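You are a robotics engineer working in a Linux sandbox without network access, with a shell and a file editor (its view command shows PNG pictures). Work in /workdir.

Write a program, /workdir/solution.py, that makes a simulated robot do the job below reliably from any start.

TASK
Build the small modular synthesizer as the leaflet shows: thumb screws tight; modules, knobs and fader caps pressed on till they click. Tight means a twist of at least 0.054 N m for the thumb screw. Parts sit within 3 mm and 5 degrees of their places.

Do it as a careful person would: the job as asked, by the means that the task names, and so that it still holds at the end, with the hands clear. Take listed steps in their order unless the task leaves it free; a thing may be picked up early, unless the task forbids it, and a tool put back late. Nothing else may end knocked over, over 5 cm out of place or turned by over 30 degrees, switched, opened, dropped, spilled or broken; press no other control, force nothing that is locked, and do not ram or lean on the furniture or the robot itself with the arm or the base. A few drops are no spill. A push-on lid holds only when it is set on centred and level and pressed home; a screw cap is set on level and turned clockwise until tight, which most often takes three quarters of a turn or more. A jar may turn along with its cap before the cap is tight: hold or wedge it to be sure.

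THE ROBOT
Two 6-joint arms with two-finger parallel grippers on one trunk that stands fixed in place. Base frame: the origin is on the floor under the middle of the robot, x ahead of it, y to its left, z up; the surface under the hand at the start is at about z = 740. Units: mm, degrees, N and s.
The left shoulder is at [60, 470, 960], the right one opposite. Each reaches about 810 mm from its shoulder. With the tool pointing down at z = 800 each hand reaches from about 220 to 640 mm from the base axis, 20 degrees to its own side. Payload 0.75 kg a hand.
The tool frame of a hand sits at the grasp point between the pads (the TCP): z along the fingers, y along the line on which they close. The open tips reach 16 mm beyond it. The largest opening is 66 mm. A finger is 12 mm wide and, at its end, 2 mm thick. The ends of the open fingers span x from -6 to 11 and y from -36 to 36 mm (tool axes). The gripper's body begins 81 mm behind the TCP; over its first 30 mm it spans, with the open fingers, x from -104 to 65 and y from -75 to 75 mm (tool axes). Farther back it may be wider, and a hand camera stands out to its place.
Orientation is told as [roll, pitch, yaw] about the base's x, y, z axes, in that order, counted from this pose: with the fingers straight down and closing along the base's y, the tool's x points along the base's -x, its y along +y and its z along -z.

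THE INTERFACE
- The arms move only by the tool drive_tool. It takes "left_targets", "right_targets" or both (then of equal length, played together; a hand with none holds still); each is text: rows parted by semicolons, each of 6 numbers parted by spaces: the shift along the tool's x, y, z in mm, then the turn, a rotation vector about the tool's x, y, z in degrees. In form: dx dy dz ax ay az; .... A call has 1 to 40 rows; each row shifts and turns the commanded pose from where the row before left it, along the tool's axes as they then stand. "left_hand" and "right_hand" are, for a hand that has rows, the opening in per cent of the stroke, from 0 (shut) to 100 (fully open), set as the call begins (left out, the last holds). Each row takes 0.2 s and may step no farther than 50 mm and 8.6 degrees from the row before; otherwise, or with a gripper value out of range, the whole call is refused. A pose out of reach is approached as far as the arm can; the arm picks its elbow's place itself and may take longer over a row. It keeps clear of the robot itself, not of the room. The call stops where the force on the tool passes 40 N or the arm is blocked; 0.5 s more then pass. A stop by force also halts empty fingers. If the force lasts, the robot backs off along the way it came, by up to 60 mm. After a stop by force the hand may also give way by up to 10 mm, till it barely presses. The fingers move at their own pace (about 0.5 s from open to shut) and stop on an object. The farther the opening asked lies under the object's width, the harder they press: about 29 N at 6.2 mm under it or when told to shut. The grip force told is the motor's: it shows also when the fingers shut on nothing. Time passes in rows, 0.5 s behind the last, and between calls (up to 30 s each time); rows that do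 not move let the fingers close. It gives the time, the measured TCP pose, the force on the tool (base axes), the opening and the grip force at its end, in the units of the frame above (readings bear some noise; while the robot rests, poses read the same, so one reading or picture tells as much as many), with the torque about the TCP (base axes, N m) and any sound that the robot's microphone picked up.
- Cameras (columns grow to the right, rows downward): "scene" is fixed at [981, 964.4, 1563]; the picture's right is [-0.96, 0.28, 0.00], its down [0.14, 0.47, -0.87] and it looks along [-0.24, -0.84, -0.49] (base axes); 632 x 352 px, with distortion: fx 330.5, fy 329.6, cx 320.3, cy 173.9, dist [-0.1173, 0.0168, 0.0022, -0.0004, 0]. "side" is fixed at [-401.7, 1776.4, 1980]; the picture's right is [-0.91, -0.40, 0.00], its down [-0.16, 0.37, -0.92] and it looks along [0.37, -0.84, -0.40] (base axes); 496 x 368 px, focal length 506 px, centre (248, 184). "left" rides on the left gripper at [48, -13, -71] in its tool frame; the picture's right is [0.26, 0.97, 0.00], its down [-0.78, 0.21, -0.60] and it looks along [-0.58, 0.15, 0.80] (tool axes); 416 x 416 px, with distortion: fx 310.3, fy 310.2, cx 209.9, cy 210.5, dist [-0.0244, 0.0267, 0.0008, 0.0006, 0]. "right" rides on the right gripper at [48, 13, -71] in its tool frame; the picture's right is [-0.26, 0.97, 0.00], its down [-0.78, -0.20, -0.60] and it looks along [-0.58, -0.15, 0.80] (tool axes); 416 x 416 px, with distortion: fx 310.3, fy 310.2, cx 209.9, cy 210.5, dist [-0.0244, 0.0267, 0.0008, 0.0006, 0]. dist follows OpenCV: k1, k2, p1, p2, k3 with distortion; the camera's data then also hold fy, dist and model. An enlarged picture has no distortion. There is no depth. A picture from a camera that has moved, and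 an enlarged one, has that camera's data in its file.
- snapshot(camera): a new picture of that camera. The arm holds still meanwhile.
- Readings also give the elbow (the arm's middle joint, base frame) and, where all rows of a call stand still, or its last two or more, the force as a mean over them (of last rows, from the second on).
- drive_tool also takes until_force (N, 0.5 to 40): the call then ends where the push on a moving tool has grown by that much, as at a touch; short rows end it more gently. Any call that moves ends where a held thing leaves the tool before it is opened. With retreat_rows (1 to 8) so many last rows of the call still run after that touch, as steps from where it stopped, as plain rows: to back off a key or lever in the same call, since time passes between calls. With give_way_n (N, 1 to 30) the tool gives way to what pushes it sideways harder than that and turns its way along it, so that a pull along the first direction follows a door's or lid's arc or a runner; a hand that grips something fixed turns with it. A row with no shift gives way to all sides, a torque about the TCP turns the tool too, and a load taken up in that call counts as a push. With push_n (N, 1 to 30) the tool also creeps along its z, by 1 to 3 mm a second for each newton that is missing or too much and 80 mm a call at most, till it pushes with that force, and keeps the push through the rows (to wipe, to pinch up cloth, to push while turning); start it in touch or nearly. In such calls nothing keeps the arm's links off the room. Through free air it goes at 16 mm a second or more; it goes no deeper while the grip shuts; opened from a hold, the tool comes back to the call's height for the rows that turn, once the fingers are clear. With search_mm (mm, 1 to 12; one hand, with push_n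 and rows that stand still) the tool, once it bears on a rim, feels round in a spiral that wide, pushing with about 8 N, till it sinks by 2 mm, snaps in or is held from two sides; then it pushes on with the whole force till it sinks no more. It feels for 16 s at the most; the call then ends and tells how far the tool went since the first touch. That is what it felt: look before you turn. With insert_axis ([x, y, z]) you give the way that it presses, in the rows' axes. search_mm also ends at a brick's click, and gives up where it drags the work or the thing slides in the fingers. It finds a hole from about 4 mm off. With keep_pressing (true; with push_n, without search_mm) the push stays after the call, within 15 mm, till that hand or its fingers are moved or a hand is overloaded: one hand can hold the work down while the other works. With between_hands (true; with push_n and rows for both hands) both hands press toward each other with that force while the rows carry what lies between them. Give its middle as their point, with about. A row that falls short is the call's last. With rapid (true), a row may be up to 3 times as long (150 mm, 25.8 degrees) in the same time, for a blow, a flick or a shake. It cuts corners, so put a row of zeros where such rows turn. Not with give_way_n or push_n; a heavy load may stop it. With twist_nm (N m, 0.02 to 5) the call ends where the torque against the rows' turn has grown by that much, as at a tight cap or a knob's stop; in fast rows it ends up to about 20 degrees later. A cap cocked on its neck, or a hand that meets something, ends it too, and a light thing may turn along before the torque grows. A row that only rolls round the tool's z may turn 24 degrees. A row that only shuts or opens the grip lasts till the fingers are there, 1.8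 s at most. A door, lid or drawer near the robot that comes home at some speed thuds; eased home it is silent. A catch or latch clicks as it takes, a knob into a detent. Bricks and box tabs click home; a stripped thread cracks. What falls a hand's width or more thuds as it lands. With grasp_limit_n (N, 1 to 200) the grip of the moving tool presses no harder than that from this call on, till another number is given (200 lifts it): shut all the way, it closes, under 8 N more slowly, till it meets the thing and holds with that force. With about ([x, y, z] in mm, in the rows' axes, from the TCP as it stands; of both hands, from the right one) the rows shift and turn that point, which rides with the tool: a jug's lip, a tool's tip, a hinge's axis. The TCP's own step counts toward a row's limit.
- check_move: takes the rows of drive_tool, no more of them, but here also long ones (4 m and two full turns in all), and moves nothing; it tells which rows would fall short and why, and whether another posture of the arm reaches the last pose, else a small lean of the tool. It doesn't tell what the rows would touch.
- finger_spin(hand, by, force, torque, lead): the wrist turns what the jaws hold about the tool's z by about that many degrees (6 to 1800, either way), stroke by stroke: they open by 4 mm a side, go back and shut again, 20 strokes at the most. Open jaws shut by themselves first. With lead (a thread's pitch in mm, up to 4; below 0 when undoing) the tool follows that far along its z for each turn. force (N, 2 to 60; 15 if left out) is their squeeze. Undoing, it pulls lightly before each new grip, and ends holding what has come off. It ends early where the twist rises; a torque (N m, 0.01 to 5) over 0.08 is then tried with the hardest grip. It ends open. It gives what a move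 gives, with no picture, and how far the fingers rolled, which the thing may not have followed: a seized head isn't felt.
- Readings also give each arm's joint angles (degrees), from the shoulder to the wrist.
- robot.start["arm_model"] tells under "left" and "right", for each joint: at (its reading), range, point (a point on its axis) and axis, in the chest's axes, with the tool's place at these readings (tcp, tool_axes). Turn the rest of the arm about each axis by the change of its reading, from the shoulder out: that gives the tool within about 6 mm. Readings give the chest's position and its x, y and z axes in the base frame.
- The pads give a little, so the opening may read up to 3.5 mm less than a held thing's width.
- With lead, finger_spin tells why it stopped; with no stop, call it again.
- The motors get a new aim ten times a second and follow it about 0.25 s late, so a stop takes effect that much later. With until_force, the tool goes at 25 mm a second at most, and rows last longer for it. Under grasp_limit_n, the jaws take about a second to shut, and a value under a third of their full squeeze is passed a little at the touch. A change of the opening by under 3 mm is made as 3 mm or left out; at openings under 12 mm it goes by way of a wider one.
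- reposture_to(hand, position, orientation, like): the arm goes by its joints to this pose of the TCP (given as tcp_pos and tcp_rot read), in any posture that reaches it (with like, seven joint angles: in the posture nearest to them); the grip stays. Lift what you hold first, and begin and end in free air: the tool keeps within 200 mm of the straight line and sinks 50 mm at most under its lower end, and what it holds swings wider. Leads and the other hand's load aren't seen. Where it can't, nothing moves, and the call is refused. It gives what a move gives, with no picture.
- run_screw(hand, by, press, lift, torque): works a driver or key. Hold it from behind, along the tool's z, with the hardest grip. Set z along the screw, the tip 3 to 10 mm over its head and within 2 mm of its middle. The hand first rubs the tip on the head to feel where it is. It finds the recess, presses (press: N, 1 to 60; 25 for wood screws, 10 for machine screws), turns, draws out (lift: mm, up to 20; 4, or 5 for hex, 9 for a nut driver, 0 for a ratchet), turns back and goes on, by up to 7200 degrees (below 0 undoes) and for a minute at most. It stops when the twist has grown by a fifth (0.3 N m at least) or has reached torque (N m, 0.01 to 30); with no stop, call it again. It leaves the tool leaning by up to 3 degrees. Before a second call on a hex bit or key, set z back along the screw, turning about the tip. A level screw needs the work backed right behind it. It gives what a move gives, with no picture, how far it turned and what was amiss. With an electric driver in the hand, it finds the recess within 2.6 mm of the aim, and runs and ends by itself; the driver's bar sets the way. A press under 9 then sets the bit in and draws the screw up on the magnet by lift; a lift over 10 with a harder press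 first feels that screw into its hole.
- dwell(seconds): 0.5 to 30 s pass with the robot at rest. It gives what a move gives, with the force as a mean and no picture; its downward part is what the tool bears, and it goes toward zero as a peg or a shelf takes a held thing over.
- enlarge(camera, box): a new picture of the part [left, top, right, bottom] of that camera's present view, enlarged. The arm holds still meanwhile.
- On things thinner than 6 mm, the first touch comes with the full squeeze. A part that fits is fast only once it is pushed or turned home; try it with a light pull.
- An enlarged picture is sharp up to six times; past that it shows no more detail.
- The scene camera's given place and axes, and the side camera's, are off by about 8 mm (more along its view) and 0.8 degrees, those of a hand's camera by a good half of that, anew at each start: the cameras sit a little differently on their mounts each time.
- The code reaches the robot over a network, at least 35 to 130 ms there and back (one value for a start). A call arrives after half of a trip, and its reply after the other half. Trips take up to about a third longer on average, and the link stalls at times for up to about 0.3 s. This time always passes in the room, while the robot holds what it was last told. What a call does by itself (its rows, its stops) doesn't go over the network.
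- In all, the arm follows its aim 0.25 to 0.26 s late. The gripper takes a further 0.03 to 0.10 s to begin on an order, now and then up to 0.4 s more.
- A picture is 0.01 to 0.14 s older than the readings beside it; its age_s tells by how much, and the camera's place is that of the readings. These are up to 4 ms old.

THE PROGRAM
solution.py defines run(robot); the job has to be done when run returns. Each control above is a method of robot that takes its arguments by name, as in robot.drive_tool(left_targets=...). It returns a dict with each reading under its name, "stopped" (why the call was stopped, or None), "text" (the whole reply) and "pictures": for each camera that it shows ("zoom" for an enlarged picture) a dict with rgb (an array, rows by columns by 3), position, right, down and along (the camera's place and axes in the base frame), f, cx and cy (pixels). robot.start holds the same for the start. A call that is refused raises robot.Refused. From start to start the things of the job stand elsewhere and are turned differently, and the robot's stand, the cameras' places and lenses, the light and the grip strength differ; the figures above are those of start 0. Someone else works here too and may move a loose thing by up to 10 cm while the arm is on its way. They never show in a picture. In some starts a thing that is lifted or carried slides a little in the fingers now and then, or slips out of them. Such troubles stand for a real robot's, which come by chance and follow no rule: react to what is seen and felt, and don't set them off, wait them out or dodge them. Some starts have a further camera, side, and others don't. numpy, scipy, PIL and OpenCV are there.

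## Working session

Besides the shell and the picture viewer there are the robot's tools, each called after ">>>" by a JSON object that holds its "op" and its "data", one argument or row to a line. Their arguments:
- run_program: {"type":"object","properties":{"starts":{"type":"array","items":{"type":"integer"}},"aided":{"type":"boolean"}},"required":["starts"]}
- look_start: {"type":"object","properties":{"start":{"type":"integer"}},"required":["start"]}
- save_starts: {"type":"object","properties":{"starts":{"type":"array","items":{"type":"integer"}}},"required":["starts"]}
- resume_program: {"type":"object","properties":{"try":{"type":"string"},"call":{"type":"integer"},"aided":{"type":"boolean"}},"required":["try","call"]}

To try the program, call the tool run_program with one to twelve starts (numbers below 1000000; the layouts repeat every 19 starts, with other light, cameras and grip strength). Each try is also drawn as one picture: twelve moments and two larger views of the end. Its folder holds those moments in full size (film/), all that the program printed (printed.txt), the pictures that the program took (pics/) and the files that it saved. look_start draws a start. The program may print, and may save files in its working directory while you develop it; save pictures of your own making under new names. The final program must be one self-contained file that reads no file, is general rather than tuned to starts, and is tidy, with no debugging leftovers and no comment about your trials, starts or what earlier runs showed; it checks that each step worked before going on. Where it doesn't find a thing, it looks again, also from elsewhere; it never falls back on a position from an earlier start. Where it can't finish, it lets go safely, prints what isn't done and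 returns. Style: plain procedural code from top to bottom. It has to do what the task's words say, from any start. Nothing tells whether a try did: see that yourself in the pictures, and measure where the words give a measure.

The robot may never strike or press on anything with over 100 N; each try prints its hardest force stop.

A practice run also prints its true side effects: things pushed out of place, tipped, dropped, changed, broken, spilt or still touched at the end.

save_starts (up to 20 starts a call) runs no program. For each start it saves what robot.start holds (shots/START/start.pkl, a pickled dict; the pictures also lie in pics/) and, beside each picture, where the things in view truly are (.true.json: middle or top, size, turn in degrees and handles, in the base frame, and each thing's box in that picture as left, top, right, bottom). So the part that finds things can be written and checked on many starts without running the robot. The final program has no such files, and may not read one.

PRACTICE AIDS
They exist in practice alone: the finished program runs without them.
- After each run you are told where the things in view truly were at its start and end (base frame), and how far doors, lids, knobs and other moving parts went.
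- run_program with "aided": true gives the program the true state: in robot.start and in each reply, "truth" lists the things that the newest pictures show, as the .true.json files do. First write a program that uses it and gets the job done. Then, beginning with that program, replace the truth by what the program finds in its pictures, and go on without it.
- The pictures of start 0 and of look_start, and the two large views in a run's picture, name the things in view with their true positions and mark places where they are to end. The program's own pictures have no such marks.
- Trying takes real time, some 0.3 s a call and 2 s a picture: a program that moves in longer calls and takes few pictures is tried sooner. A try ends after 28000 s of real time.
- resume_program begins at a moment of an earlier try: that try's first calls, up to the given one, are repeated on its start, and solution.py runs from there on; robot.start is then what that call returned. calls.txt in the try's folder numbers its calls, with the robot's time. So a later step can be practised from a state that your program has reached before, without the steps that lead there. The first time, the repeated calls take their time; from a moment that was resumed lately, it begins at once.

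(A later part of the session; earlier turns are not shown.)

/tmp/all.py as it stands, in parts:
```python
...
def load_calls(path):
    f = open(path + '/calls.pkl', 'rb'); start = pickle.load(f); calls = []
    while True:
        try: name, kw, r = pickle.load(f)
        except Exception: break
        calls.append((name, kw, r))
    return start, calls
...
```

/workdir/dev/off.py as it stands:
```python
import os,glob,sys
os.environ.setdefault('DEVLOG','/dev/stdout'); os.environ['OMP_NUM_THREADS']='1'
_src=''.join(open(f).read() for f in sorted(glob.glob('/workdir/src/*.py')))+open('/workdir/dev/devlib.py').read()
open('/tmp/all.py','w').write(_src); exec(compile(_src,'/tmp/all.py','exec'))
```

```bash
cd /workdir && grep -a "SHOVE\|NOPLAN\|DROP\|MISHAP\|fits screw" runs/049_start196/log.txt | awk '$1>1400' | cut -c1-130 | head -32; python3 - <<'E'
exec(open('/workdir/dev/off.py').read())
s,c=load_calls('/workdir/runs/049_start196'); last=None; t=0; n_=0
for n,k,r in c:
    t=r.get('time',t)
    if t>1900 and r.get('truth'):
        x=[(tuple(map(int,q['centre'])),q['tilt']) for q in r['truth'] if 'screw' in q['name'] and q['centre'][2]<780]
        if x and x!=last: print(t,x); last=x
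E
```

```text
1613.8 MISHAP the screw doesn't go into the rack
1637.0 fits screw s0.93 a0.36 [ 407. -419.  746.] tilt 86 hz 180 hx -170 | s0.36 a0.24 [ 410. -421.  743.] tilt 162 hz -95 hx 176
1641.0 fits screw s0.93 a0.32 [ 407. -420.  746.] tilt 87 hz 180 hx -167 | s0.36 a0.20 [ 409. -421.  744.] tilt 176 hz -159 hx -17
1673.7 NOPLAN forced screw [ 414.6 -420.5  746.8] yaw 0.8 tilt 90.0
1688.7 SHOVE screw [ 414.3 -420.4  746.5] yaw -17.0 tilt 90.4 0 [  0.29 -21.5    0.  ] 5.6000000000000005 [0.37 1.21 0.04] [ 6.8  
1694.0 MISHAP the screw couldn't be grasped where it lay
1703.6 fits screw s0.88 a0.30 [ 415. -438.  746.] tilt 88 hz -89 hx -97 | s0.40 a0.16 [ 414. -437.  745.] tilt 175 hz -78 hx -178
1709.8 fits screw s0.90 a0.28 [ 416. -438.  746.] tilt 88 hz -88 hx -102 | s0.32 a0.18 [ 416. -437.  745.] tilt 172 hz -35 hx 177
1727.0 DROP screw [ 418.9 -438.8  788.8] yaw 20.5 tilt 89.9
1730.1 MISHAP the screw slipped out of the fingers
1740.6 fits screw s0.86 a0.37 [ 417. -439.  747.] tilt 89 hz -89 hx -114 | s0.44 a0.20 [ 417. -437.  747.] tilt 178 hz -167 hx 178
1746.2 fits screw s0.86 a0.34 [ 417. -439.  747.] tilt 89 hz -89 hx -118 | s0.39 a0.20 [ 418. -437.  745.] tilt 178 hz -173 hx 178
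1809.8 DROP screw [ 368.7 -282.   807. ] yaw 30.2 tilt 1.3
1812.3 MISHAP the screw slipped out of the fingers
1822.4 fits screw s0.15 a-0.58 [ 371. -284.  809.] tilt 4 hz -158 hx 30 | s0.14 a-0.66 [ 369. -285.  811.] tilt 89 hz -177 hx 180
1834.1 fits screw s0.86 a0.44 [ 332. -287.  754.] tilt 178 hz 40 hx -178 | s0.48 a0.46 [ 333. -287.  757.] tilt 92 hz 22 hx -163
1834.1 NOPLAN forced screw [ 331.8 -286.8  754.8] yaw -178.4 tilt 180.0
1856.1 SHOVE screw [ 331.6 -287.   755. ] yaw -178.3 tilt 176.5 1 [  0.62 -21.49   0.  ] 12.271410683835073 [-0.28 -0.18 -0.33] [ 
1863.2 MISHAP the screw couldn't be grasped where it lay
1874.6 fits screw s0.86 a0.44 [ 332. -287.  754.] tilt 177 hz 43 hx -180 | s0.44 a0.45 [ 332. -286.  757.] tilt 89 hz 32 hx 29
1917.2 fits screw s0.00 a-0.57 [ 415. -420.  747.] tilt 90 hz -120 hx -120 | s0.00 a-0.57 [ 415. -420.  747.] tilt 90 hz -90 hx -1
1926.6 fits screw s0.74 a0.49 [ 321. -281.  754.] tilt 179 hz -126 hx -179 | s0.51 a0.42 [ 322. -280.  755.] tilt 92 hz 7 hx 159
1935.0 fits screw s0.72 a0.44 [ 321. -281.  754.] tilt 178 hz -107 hx -180 | s0.53 a0.37 [ 321. -279.  755.] tilt 89 hz 37 hx 38
1953.4 fits screw s0.06 a0.04 [ 702. -413.  747.] tilt 90 hz -60 hx -125
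1964.3 fits screw s0.30 a0.13 [334. -16. 792.] tilt 93 hz 4 hx -173 | s0.17 a0.12 [342.  -8. 792.] tilt 177 hz -92 hx -179
1974.8 fits screw s0.44 a0.11 [383. -17. 790.] tilt 95 hz -8 hx -151 | s0.24 a0.10 [382. -16. 791.] tilt 175 hz 72 hx -180
1986.5 fits screw s0.00 a-0.23 [ 489. -310.  747.] tilt 88 hz 173 hx 175
1998.5 fits screw s0.00 a-0.28 [ 505. -314.  747.] tilt 91 hz -12 hx 169
2008.5 fits screw s0.19 a0.21 [ 650. -301.  747.] tilt 94 hz -145 hx 36
2024.5 fits screw s0.06 a-0.21 [ 428. -312.  747.] tilt 89 hz -178 hx -179
2034.1 fits screw s0.33 a0.06 [385.  11. 790.] tilt 89 hz 97 hx 110 | s0.40 a0.02 [382.   9. 791.] tilt 174 hz 150 hx -180
2045.5 fits screw s0.29 a0.10 [336. -14. 791.] tilt 87 hz 25 hx 28 | s0.31 a0.09 [328. -13. 793.] tilt 175 hz 45 hx -177
1901.1 [((322, -278, 761), 180)]
```

```bash
cd /workdir && ls && wc -l src/* && cat src/65_survey.py
```

```text
build.py
dev
final_033.py
final_035.py
final_046.py
lsthings.py
m.py
pics
runs
shots
solution.py
src
src_025
src_026
src_028
src_031
src_032
src_033
src_035
src_046
src_047
src_049
start0
v
    18 src/00_head.py
   202 src/10_geometry.py
    80 src/20_parts.py
   137 src/30_frames.py
   259 src/40_vision.py
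   178 src/50_motion.py
   136 src/55_paths.py
   196 src/60_find.py
   309 src/65_survey.py
   162 src/70_plan.py
    54 src/75_case.py
   321 src/80_hands.py
   211 src/90_job.py
  2263 total
# ---------------------------------------------------------------- looking round the table

OVERVIEW = 380.0  # distance of the camera for a wide view


def slanted(bearing, lean=30):
    return about(2, bearing) @ about(1, lean) @ Z


def look(arm, point, distance=OVERVIEW, direction=Z, size=None):
    """Aims the camera, takes a picture and updates the model from it."""
    park(other_arm(arm))
    aim_camera(arm, point, distance, direction)
    view = picture(arm) if size is None else picture(arm, point, size)
    observe(view)
    log_view(view, 'look')  # dev
    return frozen(view)


def table_spots(arm):
    """Points whose wide views cover an arm's half of the table."""
    return [np.array([x, y * arm.out, TABLE_TOP]) for x, y in ((450, 250), (320, 330), (570, 330), (320, 120), (520, 60), (430, 470))]


def silhouettes(views):
    """A view of the fingers alone, dark on bright: in the mean of several views all else is warmer in colour."""
    red, _, blue = np.moveaxis(np.mean([view.rgb for view in views], 0) + 12, -1, 0)
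    warmth = red - blue * np.percentile(red / blue, 10)
    rgb = 40 + warmth[..., None] / np.percentile(warmth, 70) * PAINT['table']
    return Record(**{**vars(views[0]), 'rgb': np.float32(rgb), 'fingers': {}})


def fit_fingers(arm, blends):
    """Fits the camera's place on the hand to views of the fingers at known openings. Tells how well they match."""
    saved, fits = belief(), []
    for depth in range(-22, 25, 2):
        restore(saved)
        shifts, scores, supports = np.insert(grid(*[np.arange(-14, 14.1, 0.5)] * 2).reshape(-1, 2), 2, depth, 1), 0, []
        for view, width in blends:
            set_fingers(arm, width)
            view.camera = placed(arm.camera)
            edges, light = visible_edges(view, [world.table, *arm.fingers], arm.fingers), view.rgb[..., 0].clip(40, 110)
            points = edges.point - (shifts @ view.camera[:3, :3].T)[:, None]
            scores = scores + sum(s * colours_at(light, project(view, points + 0.6 * s * edges.across)).mean(1) for s in SIGNS)
        arm.camera.pose = arm.camera.pose @ pose(at=shifts[scores.argmax()])
        for view, width in blends:
            set_fingers(arm, width)
            fit(view, arm.fingers, 12, things=[world.table, *arm.fingers])
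            supports += [finger.support or 0 for finger in arm.fingers]
        fits.append((np.mean(supports), belief()))
    support, best = max(fits, key=lambda one: one[0])
    restore(best)
    log('fingers', arm.name, ''.join('%d' % (9.9 * one[0]) for one in fits), arm.camera.pose[:3, 3])  # dev
    return support


def learn_fingers(arm):
    """Finds how the camera sits on the hand, from the fingers at two openings. Gives some wide views of the table's middle."""
    wide, narrow = [], []
    for x, y in ((330, 400), (420, 250), (300, 150), (450, 60), (330, -20), (470, -30)):
        aim_camera(arm, np.array([x, y * arm.out, TABLE_TOP]), OVERVIEW)
        wide.append((picture(arm), arm.width))
        set_grip(arm, 20)
        narrow.append((picture(arm), arm.width))
    if fit_fingers(arm, [(silhouettes(views), np.mean(widths)) for views, widths in (zip(*narrow), zip(*wide))]) < 0.7:
        raise Mishap('the fingers are not made out')
    set_fingers(arm, narrow[-1][1])
    return [frozen(view) for view, _ in wide[3:]]


def learn_joints(arm):
    """Finds the errors of an arm's readings from views of the case from several sides."""
    supports = []
    for along, distance, bearing, lean in ((0, 380, 0, 0), (0, 330, 180, 30), (-40, 280, 90, 35), (40, 280, 135, 15), (-80, 240, -90, 10)):
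        aim_camera(arm, apply(placed(world.case), (along * arm.out, 0, 30)), distance, slanted(bearing * arm.out, lean))
        view = picture(arm)
        fit(view, landmarks(), 10, picture_shift(view))
        log_view(view, 'joints')  # dev
        supports.append(world.case.support or 0)
    return min(supports) > 0.6


def find_case(arm, views):
    """Finds the case with an arm whose errors aren't known yet, and learns them on it."""
    case, middle = world.case, np.array([430, 0, TABLE_TOP])
    for view in views:
        for options in sightings(evidence(view, case), case, middle, 300, 2)[:1]:
            saved = belief()
            aim_camera(arm, apply(options[0], 30 * Z), OVERVIEW + 40)
            near = picture(arm)
            clues = evidence(frozen(near), case)
            options = sum(sightings(clues, case, options[0][:3, 3], 120, 2), options[:1])
            put(case, best_pose(case, [clues], options).pose, leeway(case, 80))
            fit(near, [case], 8)
            if learn_joints(arm):
                return True
            restore(saved)
            case.known = False
    return False


def shows_colour(thing, all_clues, T):
    """Whether a knob's coloured top shows in one of the views."""
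    for clues in all_clues:
        pixels, paint = outline(clues, thing, T, 2)
        top = paint == clues.key
        if top.sum() > 0.08 * len(top) and looked_up(clues.maps, clues.key, pixels[top]) > 0.15:
            return True
    return False


def shows_holes(all_clues, T):
    """Above or below 0 as the views show dowel holes, or none, in the underside of a cheek at T."""
    score, patch = 0, np.insert(grid(np.arange(-3.5, 4), np.arange(-4, 5)).reshape(-1, 2), 2, -23, 1)
    for view in (clues.view for clues in all_clues):
        if -T[:3, 2] @ unit(view.camera[:3, 3] - apply(T, -23 * Z)) > 0.2:
            pixels = project(view, apply(T, np.array([patch + y * Y for y in (-45, 45, -25, 0, 25)])))
            light = np.log(colours_at(view.rgb, pixels).mean(-1) + 12).min(1)
            score += np.clip(np.median(light[2:]) - light[:2].max(), 0, 0.3) - 0.15
    log('holes', heading(T[:3, 2]).round(), round(score, 2))  # dev
    return score


def setbacks_at(thing, T):
    """How many tries to take hold of a thing about at T have failed."""
    return sum(norm(T[:3, 3] - point) < extent(thing) for point in world.setbacks)


def credible(thing, all_clues, best, plainly):
    """Whether a fit is good enough. Nothing floats, a screw isn't sunk in anything, and around a small part on the table there is
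    wood, not a mat. More is asked for where grasps have come to nothing: what is seen there may be something else."""
    point, circle = best.pose[:3, 3], about(2, FINE)[:, :, 0] * np.reshape((20, 24, 28), (3, 1, 1))
    strange = np.mean([colours_at(clues.strange, project(clues.view, point + circle @ clues.view.camera[:3, :3].T)) for clues in all_clues])
    on_mat = extent(thing) < 30 and point[2] < TABLE_TOP + 13 and strange > 0.3
    sunk = thing.family == 'screw' and clearance(all_clues[0].scene, point) < 3.5
    floats = thing.family == 'cheek' and clearance(all_clues[0].scene, apply(best.pose, skin(thing.shape['corners'], 8))).min() > 12
    needed = 0.58 if plainly else {'screw': 0.45, 'board': 0.35, 'cheek': 0.68 - min(best.area, 0.4) / 2}.get(thing.family, 0.52)
    needed += 0.1 * max(setbacks_at(thing, best.pose) - 2, 0)
    return not (on_mat or sunk or floats) and best.area > (0.04 if thing.family == 'cheek' else 0.08) and best.support > needed


def open_sides(point, bearing):
    """Two directions to look at a point from: to the left and right of a bearing, unless a known thing hides it from there."""
    scene, turns = scenery(surroundings([world.table])), np.arange(-180, 180, 20)
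    hidden = np.mean([cast(scene, point + start, slanted(bearing + turns, lean))[1] >= 0
                      for start in 5 * about(2, ANY)[:, :, 0] + 3 * Z for lean in (22, 36)], 0)
    left, right = np.meshgrid(turns, turns, indexing='ij')
    costs = hidden[:, None] + hidden + (abs(left - 60) + abs(right + 60)) / 600 + 9 * (np.cos((left - right) * DEG) > 0.3)
    return [slanted(bearing + left.flat[costs.argmin()], 25), slanted(bearing + right.flat[costs.argmin()], 30)]


def examine(arm, thing, T, plainly=False):
    """Looks closely, from two or three sides, for the thing near pose T, and takes it to be there if it fits."""
    size, point, all_clues, options = extent(thing), T[:3, 3], [], [T]
    thing.known, thing.missed = False, False
    sides = open_sides(point, heading(arm.shoulder[:3, 3] - point))
    for side in sides:
        all_clues.append(evidence(look(arm, point, max(200 + size, 2.2 * size), side, 30 + 3.2 * size), thing))
        options += sum(sightings(all_clues[-1], thing, point, 10 + size / 2, 1), [])
        if len(all_clues) < 2:
            continue
        if thing.family in ('cheek', 'module'):
            options += free_search(thing, all_clues, point)
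        best = best_pose(thing, all_clues, options)
        if not credible(thing, all_clues, best, plainly):
            return False
        rivals = [other for other in world.things
                  if other.family == thing.family == 'knob' and other.name != thing.name and not other.known and other.seat is None]
        if abs(best.pose[2, 2]) < 0.7 and len(sides) < 4 and max(best.pose[:3, 2] @ one for one in sides) < 0.45:
            sides.append(slanted(heading(best.pose[:3, 2]), 45))
            options = [best.pose]
        elif thing.family == 'cheek':
            put(thing, max(best.pose @ pose(about(0, (0, 180))), key=lambda T: shows_holes(all_clues, T)), leeway(thing, 1.5))
        elif not rivals or shows_colour(thing, all_clues, best.pose):
            put(thing, best.pose, leeway(thing, 0.7 + size / 100))
    return thing.known


def find(arm, thing, views, plainly=False, first=()):
    """Searches for a thing in the wide views at hand, then in new ones, which are added to them.
    With plainly, it only tries the first views and what clearly shows in them."""
    spots, tried = [*first, *table_spots(arm)], []
    for k in range(2 if plainly else 2 * len(spots)):
        spot = spots[k % len(spots)]
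        if k == len(views):
            views.append(look(arm, spot, OVERVIEW, slanted(100 * k, 25 * (k >= len(spots)))))
        if thing.family not in FURNISHINGS:
            find_moved()
        clues = evidence(views[k], thing)
        for options in sightings(clues, thing, spot, 240)[:2 if k < len(spots) else 4]:
            point = options[0][:3, 3]
            if plainly and thing.family == 'knob' and not shows_colour(thing, [clues], options[0]):
                continue
            taken = any(norm(point - placed(other)[:3, 3]) < 9 for other in known_things() if extent(other) < 30)
            if point[0] > world.edge and not taken and all(norm(point - other) > extent(thing) for other in tried):
                tried.append(point)
                if examine(arm, thing, options[0], plainly):
                    return True
    return False


def nearest_arm(point):
    return min(world.arms, key=lambda arm: norm(arm.shoulder[:3, 3] - point))


def find_again(thing):
    """Looks for a thing where it was last, then around there, then on all of the table."""
    T = placed(thing)
    arm = nearest_arm(T[:3, 3])
    last = [T[:3, 3]] if T[0, 3] > world.edge else []
    return (last and examine(arm, thing, T)) or find(arm, thing, [], first=last) or find(other_arm(arm), thing, [])


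def find_moved():
    """Looks for the furnishings that were missed at their places. What stood on one is taken to have gone along."""
    for base in [thing for thing in world.things if thing.family in FURNISHINGS and thing.missed]:
        outer = base.shape['corners'][0].max(0)[:2]
        load = [thing for thing in known_things([world.table]) if thing.parent is None and thing.family not in FURNISHINGS
                and np.all(abs((inv(placed(base)) @ placed(thing))[:2, 3]) < outer)]
        for thing in load:
            put(thing, placed(thing), 0, base)
        found = find_again(base)
        log('FOUND AGAIN', found, where(base))  # dev
        for thing in load:
            put(thing, placed(thing), leeway(thing, 1.5))
        base.known, base.missed = True, base is world.case and not found
    if world.case.missed:
        raise Mishap('the case is lost')


def find_table_edge(views):
    """The table's near edge is where, with nothing on it, its top sharply ends against the darker floor.
    The robot's own beam makes such a line too, but a nearer one."""
    trials, ys, scores = grid(np.arange(130, 400, 2.0), np.arange(-0.06, 0.061, 0.006)).reshape(-1, 2), np.arange(-350, 351, 10), 0
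    lines = np.stack(np.broadcast_arrays(trials[:, :1] + trials[:, 1:] * ys, ys, TABLE_TOP), -1)
    for view in views:
        scene, light = scene_of(known_things(), view), np.log(cv2.blur(view.rgb.mean(-1), (3, 3)) + 12)
        first = rendered(view, scene, grid(np.arange(0, view.size[0], 4), np.arange(0, view.size[1], 4)))[1]
        bare = cv2.resize(cv2.erode(np.float32(scene['paint'][first] == PAINTS.index('table')), np.ones((5, 5))), tuple(view.size))
        inner, outer = (project(view, lines + 4 * s * X) for s in (1, -1))
        contrast = np.clip((colours_at(light, inner) - colours_at(light, outer)) / 0.2 - 0.5, 0, 1) * in_picture(view, outer)
        scores = scores + np.sum(contrast * (colours_at(bare * likeness(view)[PAINTS.index('table')], inner) > 0.3), 1)
    farthest = trials[scores >= 0.55 * scores.max(), 0].max()
    middle, slant = trials[np.argmax(scores * (trials[:, 0] > farthest - 15))]
    world.edge = middle + 200 * abs(slant)
    log('edge', middle, round(slant, 3), scores.max(), scores[abs(trials[:, 0] - middle) > 25].max())  # dev
    return scores.max() > 15


def find_leaflet(views):
    """The leaflet only has to be kept clear of. Around it all is warmer in colour or darker."""
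    border = np.r_[np.linspace((-200, -96, 1), (200, -96, 1), 24),
                   *(np.linspace((210 * s, -91, 10), (210 * s, 30, 250), 12) for s in SIGNS)]
    outward = np.repeat([-Y, -X, X], [24, 12, 12], 0)
    best = np.array([720.0, 0, -90])
    for stride in (1, 0.3):
        trials = best + stride * np.array(list(itertools.product(range(-90, 91, 10), range(-200, 201, 20), range(-24, 25, 3))))
        poses, scores = pose(about(2, trials[:, 2]), trials * [1, 1, 0] + TABLE_TOP * Z), 0
        for view in views:
            pixels = [project(view, apply(poses, border + s * 11 * stride * outward)) for s in (1, -1)]
            change = np.subtract(*(colours_at(np.log(cv2.blur(view.rgb, (3, 3)) + 12), side) for side in pixels))
            contrast = np.maximum((change[..., 0] - change[..., 2]) / 0.12 * (change[..., 2] < 0.3), -change[..., 2] / 0.8)
            scores = scores + np.mean(np.clip(contrast, 0, 1) * in_picture(view, pixels[0]), 1)
        best = trials[scores.argmax()]
    put(new_thing('leaflet'), poses[scores.argmax()], 0)
    log('leaflet', best, scores.max())  # dev
    return scores.max() > 0.8


def find_holder(arm):
    """The holder is under those modules that lie level and in line."""
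    holder = new_thing('holder')
    poses = np.array([placed(thing) for thing in known_things() if thing.family == 'module'] or [pose()])
    T = poses[np.argmin(cdist(poses[:, :3, 3], poses[:, :3, 3]).sum(1))]
    T = pose(about(2, heading(T[:3, 0])), (*T[:2, 3], TABLE_TOP))
    if not examine(arm, holder, T):
        put(holder, T, leeway(holder, 5))


def survey():
    """Learns the arms' errors and finds every thing."""
    left, right = world.left, world.right
    world.case = new_thing('case')
    park(right)
    if not find_case(left, learn_fingers(left)):
        raise Mishap('the case is not found')
    if not find_leaflet([look(left, np.array([600, y, TABLE_TOP]), 480, slanted(180, 30)) for y in (-100, 130)]):
        raise Mishap('the leaflet is not found')
    views = []
    for colour in MODULES:
        find(left, new_thing(colour + ' module'), views)
    find_holder(left)
    park(left)
    learn_fingers(right)
    if not learn_joints(right):
        raise Mishap('the two arms see the case at different places')
    views = []
    if not find(right, new_thing('board'), views):
        raise Mishap('the board is not found')
    if not find_table_edge([look(right, np.array([260, y, TABLE_TOP]), OVERVIEW, slanted(0, 10)) for y in (-150, 0)]):
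        raise Mishap("the table's edge is not found")
    knobs = [colour + ' knob' for colour in MODULES if colour != 'green' for _ in MODULES[colour][2]]
    parts = [new_thing(kind) for kind in ['cheek'] * 2 + knobs + ['cap'] * 2 + ['screw'] * 5]
    for plainly in (True, False):
        for part in parts:
            if not part.known:
                find(right, part, views, plainly and extent(part) < 30)
```

```bash
cd /workdir && cat src/90_job.py && cat src/75_case.py
```

```text
# ---------------------------------------------------------------- the job

PRESS_POINTS = {'cheek': (0, 0, 23), 'module': (0, 3, 0), 'white module': (0, 18, 0), 'knob': (0, 0, 8), 'cap': (0, 0, 8)}


def leaflet_steps():
    """Each part with its seat on the case, in the leaflet's order."""
    steps = [('cheek', pose(at=(141 * s, 0, 31))) for s in (1, -1)]
    steps += [(colour + ' module', module_seat(colour)) for colour in MODULES]
    steps += [('screw', module_seat(colour) @ pose(at=(0, SCREW_Y, 8.5))) for colour in MODULES]
    for colour in sorted(MODULES, key=lambda colour: colour == 'green'):
        steps += [('cap' if colour == 'green' else colour + ' knob', module_seat(colour) @ pose(at=(0, y, 10))) for y in MODULES[colour][2]]
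    return steps


def sits(thing, seat, height):
    """Whether a thing is known to be on a seat, no higher than that over it."""
    shift = off_seat(thing, world.case, seat)[:3]
    return thing.known and norm(shift[:2]) < 3 and shift[2] < height and angle_between(placed(thing)[:3, 2], Z) < 3 + 150 / extent(thing)


def next_carry(things, seat):
    """The handiest of some like things, and how to carry it toward a seat. If none can be grasped, or two grasps have
    failed there, one is shoved to another place."""
    goal = placed(world.case) @ seat
    found = sorted((thing for thing in things if thing.known),
                   key=lambda thing: norm((placed(thing) - goal)[:3, 3]) - 500 * placed(thing)[2, 2])
    for thing in found:
        put(thing, rested(scenery(surroundings([thing])), thing, placed(thing)), leeway(thing, 0.7))
        carry = (in_rack(placed(thing)) or setbacks_at(thing, placed(thing)) % 3 < 2) and plan(thing, goal)
        if carry:
            return thing, carry
    if not found:
        world.setbacks = []
        raise Mishap(f'no {things[0].name} is found')
    thing = min(found, key=lambda thing: setbacks_at(thing, placed(thing)))
    try:
        shove(thing)
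    finally:
        give_up_on(thing)
    raise Mishap(f"the {things[0].name} couldn't be grasped where it lay")


def find_lost(things):
    find_moved()
    for thing in things:
        if not thing.known:
            find_again(thing)


def fetch(things, seat):
    """Gets one of some like things into a hand, grasped so that it can go on a seat; on the way it may be set down."""
    for _ in range(8):
        thing, carry = next_carry(things, seat)
        target = inv(placed(world.case)) @ carry.target
        if pick_up(thing, carry):
            if carry.final:
                return thing, carry, target
            set_down(carry.arm, carry.target, carry.release)
            things = [thing]
        find_lost(things)
    raise Mishap(f"the {things[0].name} can't be turned the right way")


def set_on(things, seat):
    """Sets one of some like things on a seat and gives that one. One that was set there before is taken to be there
    still unless it is seen elsewhere: making it fast will tell. One that was pressed in vain is lifted and set on anew."""
    case, height = world.case, MOUTHS[things[0].family] - 2
    find_lost(things)
    for thing in things:
        threaded = thing.turns > 1 and norm(off_seat(thing, case, seat)[:2]) < 8
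        if sits(thing, seat, height) and thing.presses < 4 or thing.seat is seat and (threaded or not thing.known):
            return thing
        thing.seat = None
    thing, carry, target = fetch(things, seat)
    if not insert(carry.arm, case, target):
        raise Mishap(f"the {thing.name} doesn't go in")
    if thing.family in ('knob', 'cap'):
        push(carry.arm, 16, thing.pose[:3, 3])
    let_go(carry.arm, carry.release)
    put(thing, placed(case) @ shifted(target, 4.5 * Z * (thing.family == 'screw')), leeway(thing, 1), case)
    loosen(case, leeway(case, 1))
    thing.seat, thing.known = seat, watch(carry.arm, thing)
    log('LEFT', thing.name, off_seat(thing, case, target), clicked())  # dev
    find_moved()
    if not (clicked() or sits(thing, seat, height)) and examine(carry.arm, thing, placed(thing)) and not sits(thing, seat, height):
        raise Mishap(f"the {thing.name} isn't on its seat")
    return thing


def press_point(kind, seat):
    return apply(seat, PRESS_POINTS.get(kind) or PRESS_POINTS[kind.split()[-1]])


def press_loosened(seat):
    """If a catch was heard to let go, presses the modules again, from the one nearest to a seat on, till it takes."""
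    for colour in sorted(MODULES, key=lambda colour: abs(MODULES[colour][1] - seat[0, 3])):
        if world.clicks < 0:
            press(press_point(colour + ' module', module_seat(colour)), 27)


def install(kind, seat):
    """Sets a loose thing of a kind on its seat and makes it fast. From then on it is a part of the case."""
    case = world.case
    thing = set_on([thing for thing in named(kind) if thing.seat is None or thing.seat is seat], seat)
    put(thing, placed(thing), leeway(thing, 1), case)
    thing.seat = seat
    if kind == 'screw':
        press_loosened(seat)
        fast = tighten(thing)
        press_loosened(seat)
    elif kind == 'cheek':
        fast = abs(press(press_point(kind, seat), 12)) < 4
    else:
        for most in (30, 33):
            if not clicked():
                press(press_point(kind, seat), most)
                thing.presses += 1
        fast = clicked()
    thing.known = False
    if not fast:
        raise Mishap(f"the {kind} isn't fast")
    case.shape = joined(case.shape, thing.shape, seat[:3, 3])
    world.clicks, world.setbacks, world.left.failures, world.right.failures = 0, [], [], []


def move_case(goal):
    find_moved()
    if norm(step_between(placed(world.case), goal)) > 20 and not in_the_way(goal):
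        drag_case(goal)


def bring_case_near(for_modules):
    """Slides the case to where it is best worked on, unless it still is there."""
    find_moved()
    if for_modules not in world.work_poses or norm(step_between(placed(world.case), world.work_poses[for_modules])) > 35:
        world.work_poses[for_modules] = work_pose(for_modules)
        move_case(world.work_poses[for_modules])


def free_hand(arm):
    """Puts back what the hand still holds, opens it and lifts it clear."""
    thing = arm.holds
    if lost_hold(arm):
        put(thing, placed(thing), 0)
        arm.holds, thing.known = None, False
    drive(arm, [arm.links.angles])
    if arm.holds:
        rise(arm, 35)
        if not (in_rack(thing.lay) and works(set_down, arm, thing.lay, arm.width + 9)) and arm.holds:
            lay_aside(arm)
    elif placed(arm.tool)[2, 3] < SAFE_HEIGHT:
        set_grip(arm, arm.width + 9)
        rise(arm, 50)


def works(step, *arguments):
    """Carries out a step and tells whether it went without a mishap."""
    try:
        step(*arguments)
    except (Mishap, world.robot.Refused) as trouble:
        print('Mishap:', trouble)
        log('MISHAP', trouble)  # dev
        return False
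    return True


def persist(tries, step, *arguments):
    """Tries a step till it works, and frees the hands after each mishap."""
    for _ in range(tries):
        if works(step, *arguments):
            return True
        for arm in world.arms:
            arm.failures.append(placed(arm.tool))
            any(works(free_hand, arm) for _ in range(3))
    return False


def assemble(steps):
    """Takes steps off the list as they are done, till one doesn't work in several tries."""
    failures = 0
    while steps and failures < 15:
        kind, seat = steps[0]
        log('STEP', 20 - len(steps), kind)  # dev
        if kind != 'cheek':
            persist(2, bring_case_near, kind.endswith('module'))
        failures = 0 if persist(1, install, kind, seat) else failures + 1
        if not failures:
            del steps[0]
            checkpoint('s%d' % (20 - len(steps)))  # dev


def run(robot):
    steps = leaflet_steps()
    for _ in range(3):
        begin(robot)
        if persist(1, survey):
            world.home = placed(world.case)
            checkpoint('survey')  # dev
            assemble(steps)
            break
    finish(steps)


def finish(steps):
    """Puts the synthesizer back where the case stood, takes the hands away and tells what is left to do."""
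    if all(kind != 'cheek' for kind, _ in steps):
        persist(3, move_case, world.home)
    for arm in world.arms:
        persist(2, park, arm)
    print('Not done: ' + ', '.join(kind for kind, _ in steps) if steps else 'The synthesizer is built.')
# ---------------------------------------------------------------- where the case is best worked on

def module_seat(colour):
    return pose(at=(MODULES[colour][1], 0, RAIL_TOP + PANEL))


def case_way(goal):
    """The poses through which the case slides to a goal."""
    start = placed(world.case)
    step = step_between(start, goal)
    return np.array([nudged(start, share * step) for share in np.linspace(0, 1, int(norm(step * [1, 1, 1, 2, 2, 2]) / 25) + 2)[1:]])


def in_the_way(goal):
    """The things that the case would brush against on its way to a goal, or come to stand too near to."""
    inverses, found = inv(np.r_[[placed(world.case)], case_way(goal)]), []
    for thing in known_things([world.case, world.table, world.left.tool, world.right.tool]):
        points = apply(inverses @ placed(thing), skin(thing.shape['corners'][:1], 8 if thing.family != 'leaflet' else 20))
        gaps = np.max(abs(points[..., :2]) - (149, 70), -1).min(1)
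        if gaps.min() < min(gaps[0] - 1, 8) or gaps[-1] < min(gaps[0] - 1, 8 if thing.family in FURNISHINGS else 20):
            found.append(thing)
    return found


def margin_of(poses):
    """How much table is left in front of the case, for a small part to fall on."""
    return apply(poses, SHAPES['case']['corners'][0])[..., 0].min(-1) - max(world.edge, NEAREST)


def work_pose(for_modules):
    """A pose of the case in which the arms easily reach the seats of the modules or else those of the small parts,
    with nothing in the way there. The arm on whose side these lie is preferred."""
    here = placed(world.case)
    places = np.array(list(itertools.product(np.arange(max(world.edge, NEAREST) + 71, 520, 14), range(-200, 221, 15), range(-130, -49, 8))))
    poses = pose(about(2, places[:, 2]), places * [1, 1, 0] + TABLE_TOP * Z)
    poses = np.r_[[here], poses[margin_of(poses) > 0]]
    costs = np.hypot(norm((poses - here)[:, :3, 3], axis=1), 5 * angle_between(poses[:, :3, 0], here[:3, 0])) / 250
    costs[1:] += 1
    costs += np.clip(1 - margin_of(poses) / 50, 0, 1) * (0.5 if for_modules else 2)
    for thing in known_things():
        if extent(thing) < 30:  # the hand needs room to pick it up
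            costs += np.clip(2 - np.max(abs(apply(inv(poses), placed(thing)[:3, 3])[:, :2]) - (149, 70), 1) / 30, 0, 1.5)
    for colour, (_, _, shafts) in MODULES.items():
        seats = poses[:, None] @ module_seat(colour)
        if for_modules:
            costs += np.minimum(reach_costs(seats @ grasps_of('module').poses, 12)[0].min(1), 30)
        else:
            left, right = reach_costs(seats @ pose(POINTING_DOWN, [(0, y, 25) for y in (SCREW_Y, *shafts)]), 0)
            costs += np.minimum(np.minimum(left + 0.7, right), 30).sum(1)
    best = next(k for k in np.argsort(costs) if k == 0 or not in_the_way(poses[k]))
    log('work pose', costs[best], costs.min(), poses[best][:3, 3], heading(poses[best][:3, 0]))  # dev
    return poses[best]
```

```bash
cd /workdir && cat src/80_hands.py
```

```text
# ---------------------------------------------------------------- handling a thing

MOUTHS = {'cheek': 18, 'module': 12, 'screw': 10, 'knob': 12.5, 'cap': 12.5}  # how far over its seat a part first meets it
SEARCH = [np.zeros(3)] * 3 + [reach * about(2, 140 * k)[:, 0] * [1.7, 0.7, 0] for k, reach in enumerate(np.linspace(1.2, 2.6, 8))]
PINCH_PLAY = np.array([0.6, 0.25, 0.6, 1.5, 3, 1.5])  # how a thing may shift between the fingers


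def watch(arm, thing, point=None):
    """Updates the model from a picture taken where the arm is, a close one of a small thing or of a point.
    Tells whether the thing may be where it is thought to be."""
    view = picture(arm, placed(thing)[:3, 3] if extent(thing) < 30 else point, 90)
    observe(view)
    for doubted in poorly_seen([world.case] + [thing] * (thing is not world.case), 0.66):
        if not (doubted is arm.holds and doubted.family == 'cheek'):  # too little of a held cheek shows
            refit(view, doubted)
    log_watch(arm, thing, view)  # dev
    return not thing.missed


def watch_case(arm, point=None):
    loosen(world.case, leeway(world.case, 1.5))
    if not watch(arm, world.case, point):
        raise Mishap('the case has moved')


def close_in(arm, T, distances, way=Z):
    for distance in distances:
        nudge(arm, shifted(T, distance * way))
        if bears(arm):
            return
    creep(arm, T, 1.2, tries=3)


def rise(arm, height):
    glide(arm, shifted(placed(arm.tool), height * Z))


def give_up_on(thing):
    """Notes that a thing couldn't be grasped where it was thought to be. It has to be looked for anew."""
    world.setbacks.append(placed(thing)[:3, 3])
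    thing.known = False


def pick_up(thing, carry):
    """Grasps and lifts a thing as planned. Gives False, with nothing touched, if the plan has to be made anew."""
    arm, way = carry.arm, way_out(carry.tool)
    thing.pose = before = min(thing.pose @ twins(thing.family), key=lambda T: norm(step_between(T @ carry.grasp, carry.tool)[3:]))
    park(other_arm(arm))
    travel(arm, shifted(carry.tool, 45 * way), carry.opening)
    loosen(thing, leeway(thing, 1) * [1, 1, 0.3, 0.3, 0.3, 1])
    thing.known = watch(arm, thing)
    moved = step_between(before, placed(thing)) * (1 if extent(thing) > 30 else [1, 1, 1, 0, 0, 1])
    if not thing.known or norm(moved * [1, 1, 1, 0.5, 0.5, 0.5]) > 6:
        return False
    T = nudged(before, moved) @ inv(before) @ carry.tool
    close_in(arm, shifted(T, 15 * way), (15, 4, 0), way)
    close_in(arm, T, (7, 0), way)
    if miss_of(arm, T)[2] > -3:
        set_grip(arm, 0)
    log('GRIP', thing.name, arm.width, carry.width, miss_of(arm, T))  # dev
    if not -4 < arm.width - carry.width < (2.5 if extent(thing) > 30 else 0.7):
        give_up_on(thing)
        raise Mishap(f'the grasp of the {thing.name} failed')
    pinch = inv(placed(arm.tool)) @ placed(thing) @ carry.grasp @ pose(at=TIP)
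    squared = nudged(pinch, np.r_[-Y * pinch[1, 3], np.cross(pinch[:3, 1], Y) / DEG])
    arm.holds, thing.lay, thing.width, thing.seat = thing, placed(thing), carry.width, None
    thing.turns = thing.presses = 0
    put(thing, placed(arm.tool) @ squared @ inv(carry.grasp @ pose(at=TIP)), PINCH_PLAY, arm.tool)
    watch(arm, thing)
    rise(arm, 40)
    return True


def check_hold(arm, play=1.0):
    loosen(arm.holds, play * PINCH_PLAY)
    return watch(arm, arm.holds)


def ease(arm):
    """Takes the pressure off whatever the tool bears on."""
    if bears(arm):
        drive(arm, np.linspace(arm.aim, arm.links.angles, 3)[1:])
    relax(arm)


def let_go(arm, opening):
    ease(arm)
    thing, arm.holds = arm.holds, None
    put(thing, placed(thing), leeway(thing, 1.5))
    set_grip(arm, opening)
    rise(arm, max(45, apply(placed(thing), thing.shape['corners'])[..., 2].max() + 18 - apply(placed(arm.tool), TIP)[2]))


def lower(arm, T):
    """Brings the held thing to a pose from above, till it bears on what is under it."""
    thing = arm.holds
    travel(arm, shifted(T @ inv(thing.pose), 25 * Z))
    check_hold(arm)
    for height in (12, *np.arange(4, -12, -2.5)):
        nudge(arm, shifted(T @ inv(thing.pose), height * Z))
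        if bears(arm):
            break
    log('LAID', step_between(T, placed(thing)))  # dev


def tool_for(arm, parent, seat, offset):
    """The tool's pose that has the held thing at an offset from its seat on a parent."""
    return placed(parent) @ shifted(seat, offset) @ inv(arm.holds.pose)


def off_seat(thing, parent, seat):
    return step_between(seat, inv(placed(parent)) @ placed(thing))


def peck(arm, parent, seat, offset):
    """Lowers the held thing toward its seat till it bears on something. Tells whether it is felt and seen to have gone in."""
    thing, mouth = arm.holds, MOUTHS[arm.holds.family]
    point, inside = apply(thing.pose, -10 * Z), 9 if thing.family == 'cheek' else mouth - 3.7
    creep(arm, tool_for(arm, parent, seat, offset + (mouth + 3) * Z), 0.7, point, 5)
    height = off_seat(thing, parent, seat)[2]
    while not bears(arm) and height > -8:
        height = min(height, off_seat(thing, parent, seat)[2] + 1) - (2 if height > mouth - 4 else 3.5)
        nudge(arm, tool_for(arm, parent, seat, offset + height * Z), point)
        log('      rel', off_seat(thing, parent, seat))  # dev
    log('PECK', thing.name, offset, off_seat(thing, parent, seat), arm.force.round())  # dev
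    if clicked() or not -6.5 < off_seat(thing, parent, seat)[2] < inside:
        return clicked()
    return check_hold(arm) and off_seat(thing, parent, seat)[2] < inside + 1 and angle_between(placed(thing)[:3, 2], Z) < 14


def insert(arm, parent, seat):
    """Brings the held thing over its seat and pecks at that, farther and farther around, and most of all along the
    fingers' faces, where the camera judges worst. Tells whether it went in. A cheek comes down clear of the case first."""
    family, doubts = arm.holds.family, 0
    mouth, outward = MOUTHS[family] * Z, 7 * np.sign(seat[0, 3]) * X * (family == 'cheek')
    for _ in range(3):
        travel(arm, tool_for(arm, parent, seat, mouth + 32 * Z + outward))
        loosen(parent, leeway(parent, 1))
        check_hold(arm)
        if not parent.missed:
            break
        find_moved()
    facing = about(2, heading((inv(placed(parent)) @ placed(arm.tool))[:3, 1]) + 90)
    for offset in SEARCH:
        T = tool_for(arm, parent, seat, mouth / 2)
        if strain(angles_for(arm, T), 1.5) == np.inf or room(arm, obstacles(arm), T, arm.width) < -4:
            break
        for height, share in ((22, 1), (13, 1), (7, 0.5)) if family == 'cheek' else ((11, 0),):
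            nudge(arm, tool_for(arm, parent, seat, mouth + height * Z + share * outward))
        loosen(parent, leeway(parent, 0.5))
        doubts += not check_hold(arm, 0.6) or parent.missed
        if doubts > 2:
            break
        if angle_between(placed(arm.holds)[:3, 2], Z) < 12 and peck(arm, parent, seat, facing @ offset):
            return True
        nudge(arm, shifted(placed(arm.tool), 7 * Z))
    return False


def in_rack(T):
    return cdist([apply(T, -8.5 * Z)], apply(placed(named('board')[0]), RACK_HOLES)).min() < 6


def set_down(arm, T, opening):
    """Leaves the held thing at a pose for the time being; a screw may go into a hole of the rack."""
    thing, board = arm.holds, named('board')[0]
    if not in_rack(T):
        lower(arm, T)
    elif not insert(arm, board, inv(placed(board)) @ T):
        raise Mishap("the screw doesn't go into the rack")
    let_go(arm, opening)
    thing.known = watch(arm, thing)


def lay_aside(arm):
    """Lays the held thing on a free part of the table: the way up that it lay, or else as it hangs from the upright hand."""
    thing, scene = arm.holds, scenery(surroundings([world.table]))
    turns = about(2, ANY)[:, None] @ np.array([thing.lay[:3, :3], POINTING_DOWN @ thing.pose[:3, :3]])
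    poses, outside = np.array([pose(turns, spot) for spot in free_spots(scene, extent(thing))]), skin(thing.shape['corners'], 25)
    poses[..., 2, 3] += TABLE_TOP - apply(poses, outside)[..., 2].min(-1)
    gaps = np.minimum(clearance(scene, apply(poses, outside), 30), apply(poses, outside)[..., 0] - world.edge).min(-1)
    costs = reach_costs(poses @ inv(thing.pose), 2)[world.arms.index(arm)] + [0, 1.3] + (np.maximum(25 - gaps, 0) / 8) ** 2
    set_down(arm, poses.reshape(-1, 4, 4)[costs.argmin()], arm.width + 13)
    thing.known = False


def push(arm, most, point=TIP):
    """Pushes straight down with a point of the tool, harder and harder, till a click or that many newtons."""
    for _ in range(14):
        if clicked() or arm.force[2] > most or norm(arm.force) > most + 3:
            break
        effect = jacobian(arm.links.angles + arm.links.offsets, point)
        drive(arm, [arm.aim - 3.5 * effect[2] / (1000 * DEG * STIFFNESS)] * 3)


def handiest(tools, costs):
    """The arm and the one of some poses of the tool that cost least. The other arm makes way."""
    side, k = np.unravel_index(costs.argmin(), costs.shape)
    if costs[side, k] == np.inf:
        raise Mishap('no arm reaches the place')
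    park(world.arms[1 - side])
    return world.arms[side], tools[k]


def hover(arm, T, opening):
    """Brings the tool over a pose at the case and looks. Gives that pose as the case is now seen to stand."""
    on_case = inv(placed(world.case)) @ T
    travel(arm, shifted(T, 38 * Z), opening)
    watch_case(arm)
    return placed(world.case) @ on_case


def press(point, most):
    """Presses on a point of the case with the shut fingertips of the arm that reaches it best. Tells how far over it they ended."""
    R = about(2, np.arange(0, 360, 15))[:, None] @ about(0, np.arange(-30, 31, 10)) @ POINTING_DOWN
    tools = placed(world.case) @ pose(R.reshape(-1, 3, 3), point) @ pose(at=-TIP)
    costs = reach_costs(tools, 12) + [np.nan_to_num(norm(angles_for(arm, tools) - arm.links.angles, axis=1)) / 200 for arm in world.arms]
    costs += np.maximum(3 - room(world.left, scenery(surroundings()), shifted(tools, 4 * Z), 0), 0)
    arm, T = handiest(tools, costs)
    T = hover(arm, T, 0)
    close_in(arm, T, (18, 8, 3, *range(0, -10, -2)))
    if miss_of(arm, T)[2] < 2.2:  # else there is nothing to press on
        push(arm, most)
    log('PRESSED', clicked(), arm.name, miss_of(arm, T), arm.force)  # dev
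    height = -miss_of(arm, T)[2]
    ease(arm)
    rise(arm, 40)
    return height





def shove(thing):
    """Moves a thing that can't be grasped where it lies into the open with the fingertips."""
    middle, (tools, ways, costs) = placed(thing)[:3, 3], shoves(thing)
    arm, tool = handiest(tools.reshape(-1, 4, 4), costs.reshape(2, -1))
    on_top, bearing, _ = np.unravel_index(costs.min(0).argmin(), tools.shape[:3])
    travel(arm, shifted(tool, 45 * Z), 25)
    watch(arm, thing)
    set_grip(arm, 8)
    close_in(arm, shifted(tool, placed(thing)[:3, 3] - middle), (22, 10, 4, 0, *range(0, -10 * on_top, -2)))
    log('SHOVE', where(thing), on_top, ways[bearing], costs.min(), miss_of(arm, tool), arm.force)  # dev
    end = angles_for(arm, shifted(placed(arm.tool), ways[bearing] + 6 * (not on_top) * unit(ways[bearing])))
    for share in (1, 0.7, 0.7) if on_top else (1, 0.7):  # the soft joints have to be aimed beyond the end
        drive(arm, np.linspace(arm.aim, arm.aim + share * np.nan_to_num(end - arm.links.angles), 7)[1:])
    ease(arm)
    rise(arm, 45)


def roll(arm, angle, step=23.5, **options):
    """Turns the wrist alone."""
    return drive(arm, np.linspace(arm.aim, [*arm.aim[:5], angle], int(abs(angle - arm.aim[5]) / step) + 2)[1:], **options)


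def stroke(arm, screw, head, slowly):
    """Grips a screw's head and turns it by up to nearly a turn. Tells whether it stopped the wrist or rolled out of the grip."""
    roll(arm, -160)
    put(screw, placed(screw), (0.3, 0.3, 1, 0.5, 0.5, 0), world.case)
    watch_case(arm, placed(screw)[:3, 3])
    axis = np.array([2.6 if slowly else 1.2, 0, TIP[2]])
    level = about(2, heading(-placed(arm.tool)[:3, 0])) @ POINTING_DOWN
    creep(arm, pose(level, apply(placed(world.case), head)) @ pose(at=-axis), 0.8, axis, 4)
    set_grip(arm, 6.5)
    if arm.width < 9.5:
        screw.known = False
        raise Mishap('the screw is not between the fingers')
    reply = roll(arm, -5, 4, twist_nm=0.07) if slowly else roll(arm, 160, twist_nm=0.05)
    screw.turns += (arm.links.angles[5] + 160) / 360
    resisted = 'torque' in (reply['stopped'] or '') or arm.width < 9.5
    log('STROKE', arm.name, arm.links.angles[5].round(), int(resisted), arm.width, off_seat(screw, world.case, screw.seat))  # dev
    set_grip(arm, 24)
    return resisted


def tighten(screw):
    """Turns a screw in. Once it resists, two slow strokes have to meet 0.07 N m. Tells whether they did with the screw down,
    which is felt if it has made too few turns for that."""
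    head = apply(screw.seat, -2 * Z)
    tools = pose(about(2, np.arange(0, 360, 10)) @ POINTING_DOWN, apply(placed(world.case), head) + TIP * Z)
    costs = reach_costs(tools, 0) + [np.nan_to_num(abs(angles_for(arm, tools)[:, 5] + 140)) / 100 + norm(miss_of(arm, tools[0])) / 1500
                                     for arm in world.arms]
    (arm, T), stops = handiest(tools, costs), 0
    close_in(arm, hover(arm, T, 26), (18, 8))
    for _ in range(16):
        stops = stops + 1 if stroke(arm, screw, head, stops > 0) else stops * (screw.turns > 5.5)
        if stops == 3:
            break
    rise(arm, 40)
    return stops == 3 and (screw.turns > 5.5 or press(apply(screw.seat, 5.5 * Z), 8) < 2)


def drag_case(goal):
    """Slides the case to a goal, with a hand on each cheek."""
    case, grasps, holds = world.case, grasps_of('cheek'), []
    cheeks = sorted(named('cheek'), key=lambda cheek: cheek.seat[0, 3])
    park(world.right)
    for side, (arm, cheek) in enumerate(zip(world.arms, cheeks)):
        here, there = (station(cheek, T @ cheek.seat, grasps, 4) for T in (placed(case), goal))
        costs = here.costs[side] + there.costs[side] + 99 * (apply(grasps.poses, TIP)[:, 2] < 14)
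        if costs.min() > 99:
            raise Mishap('the case is out of reach')
        close_in(arm, hover(arm, shifted(here.tools[np.unravel_index(costs.argmin(), costs.shape)], 3 * Z), 27), (22, 10, 0))
        set_grip(arm, 0)
        if arm.width < 12:
            raise Mishap('the grasp of the case failed')
        holds.append(inv(placed(case)) @ placed(arm.tool))
    for T in [*case_way(goal), goal]:
        left, right = (np.linspace(arm.aim, angles_for(arm, T @ hold) + 0.7 * (arm.aim - arm.links.angles), 6)[1:]
                       for arm, hold in zip(world.arms, holds))
        rows, world.right.aim = rows_of(world.right, right), right[-1]
        put(case, T, leeway(case, 8))
        drive(world.left, left, right_targets='; '.join(rows))
        log('   drag', [miss_of(arm, T @ hold) for arm, hold in zip(world.arms, holds)], world.right.force)  # dev
    for arm in world.arms:
        drive(arm, [arm.links.angles])
        set_grip(arm, 22)
        rise(arm, 45)
    look(world.left, goal[:3, 3], 300)
```

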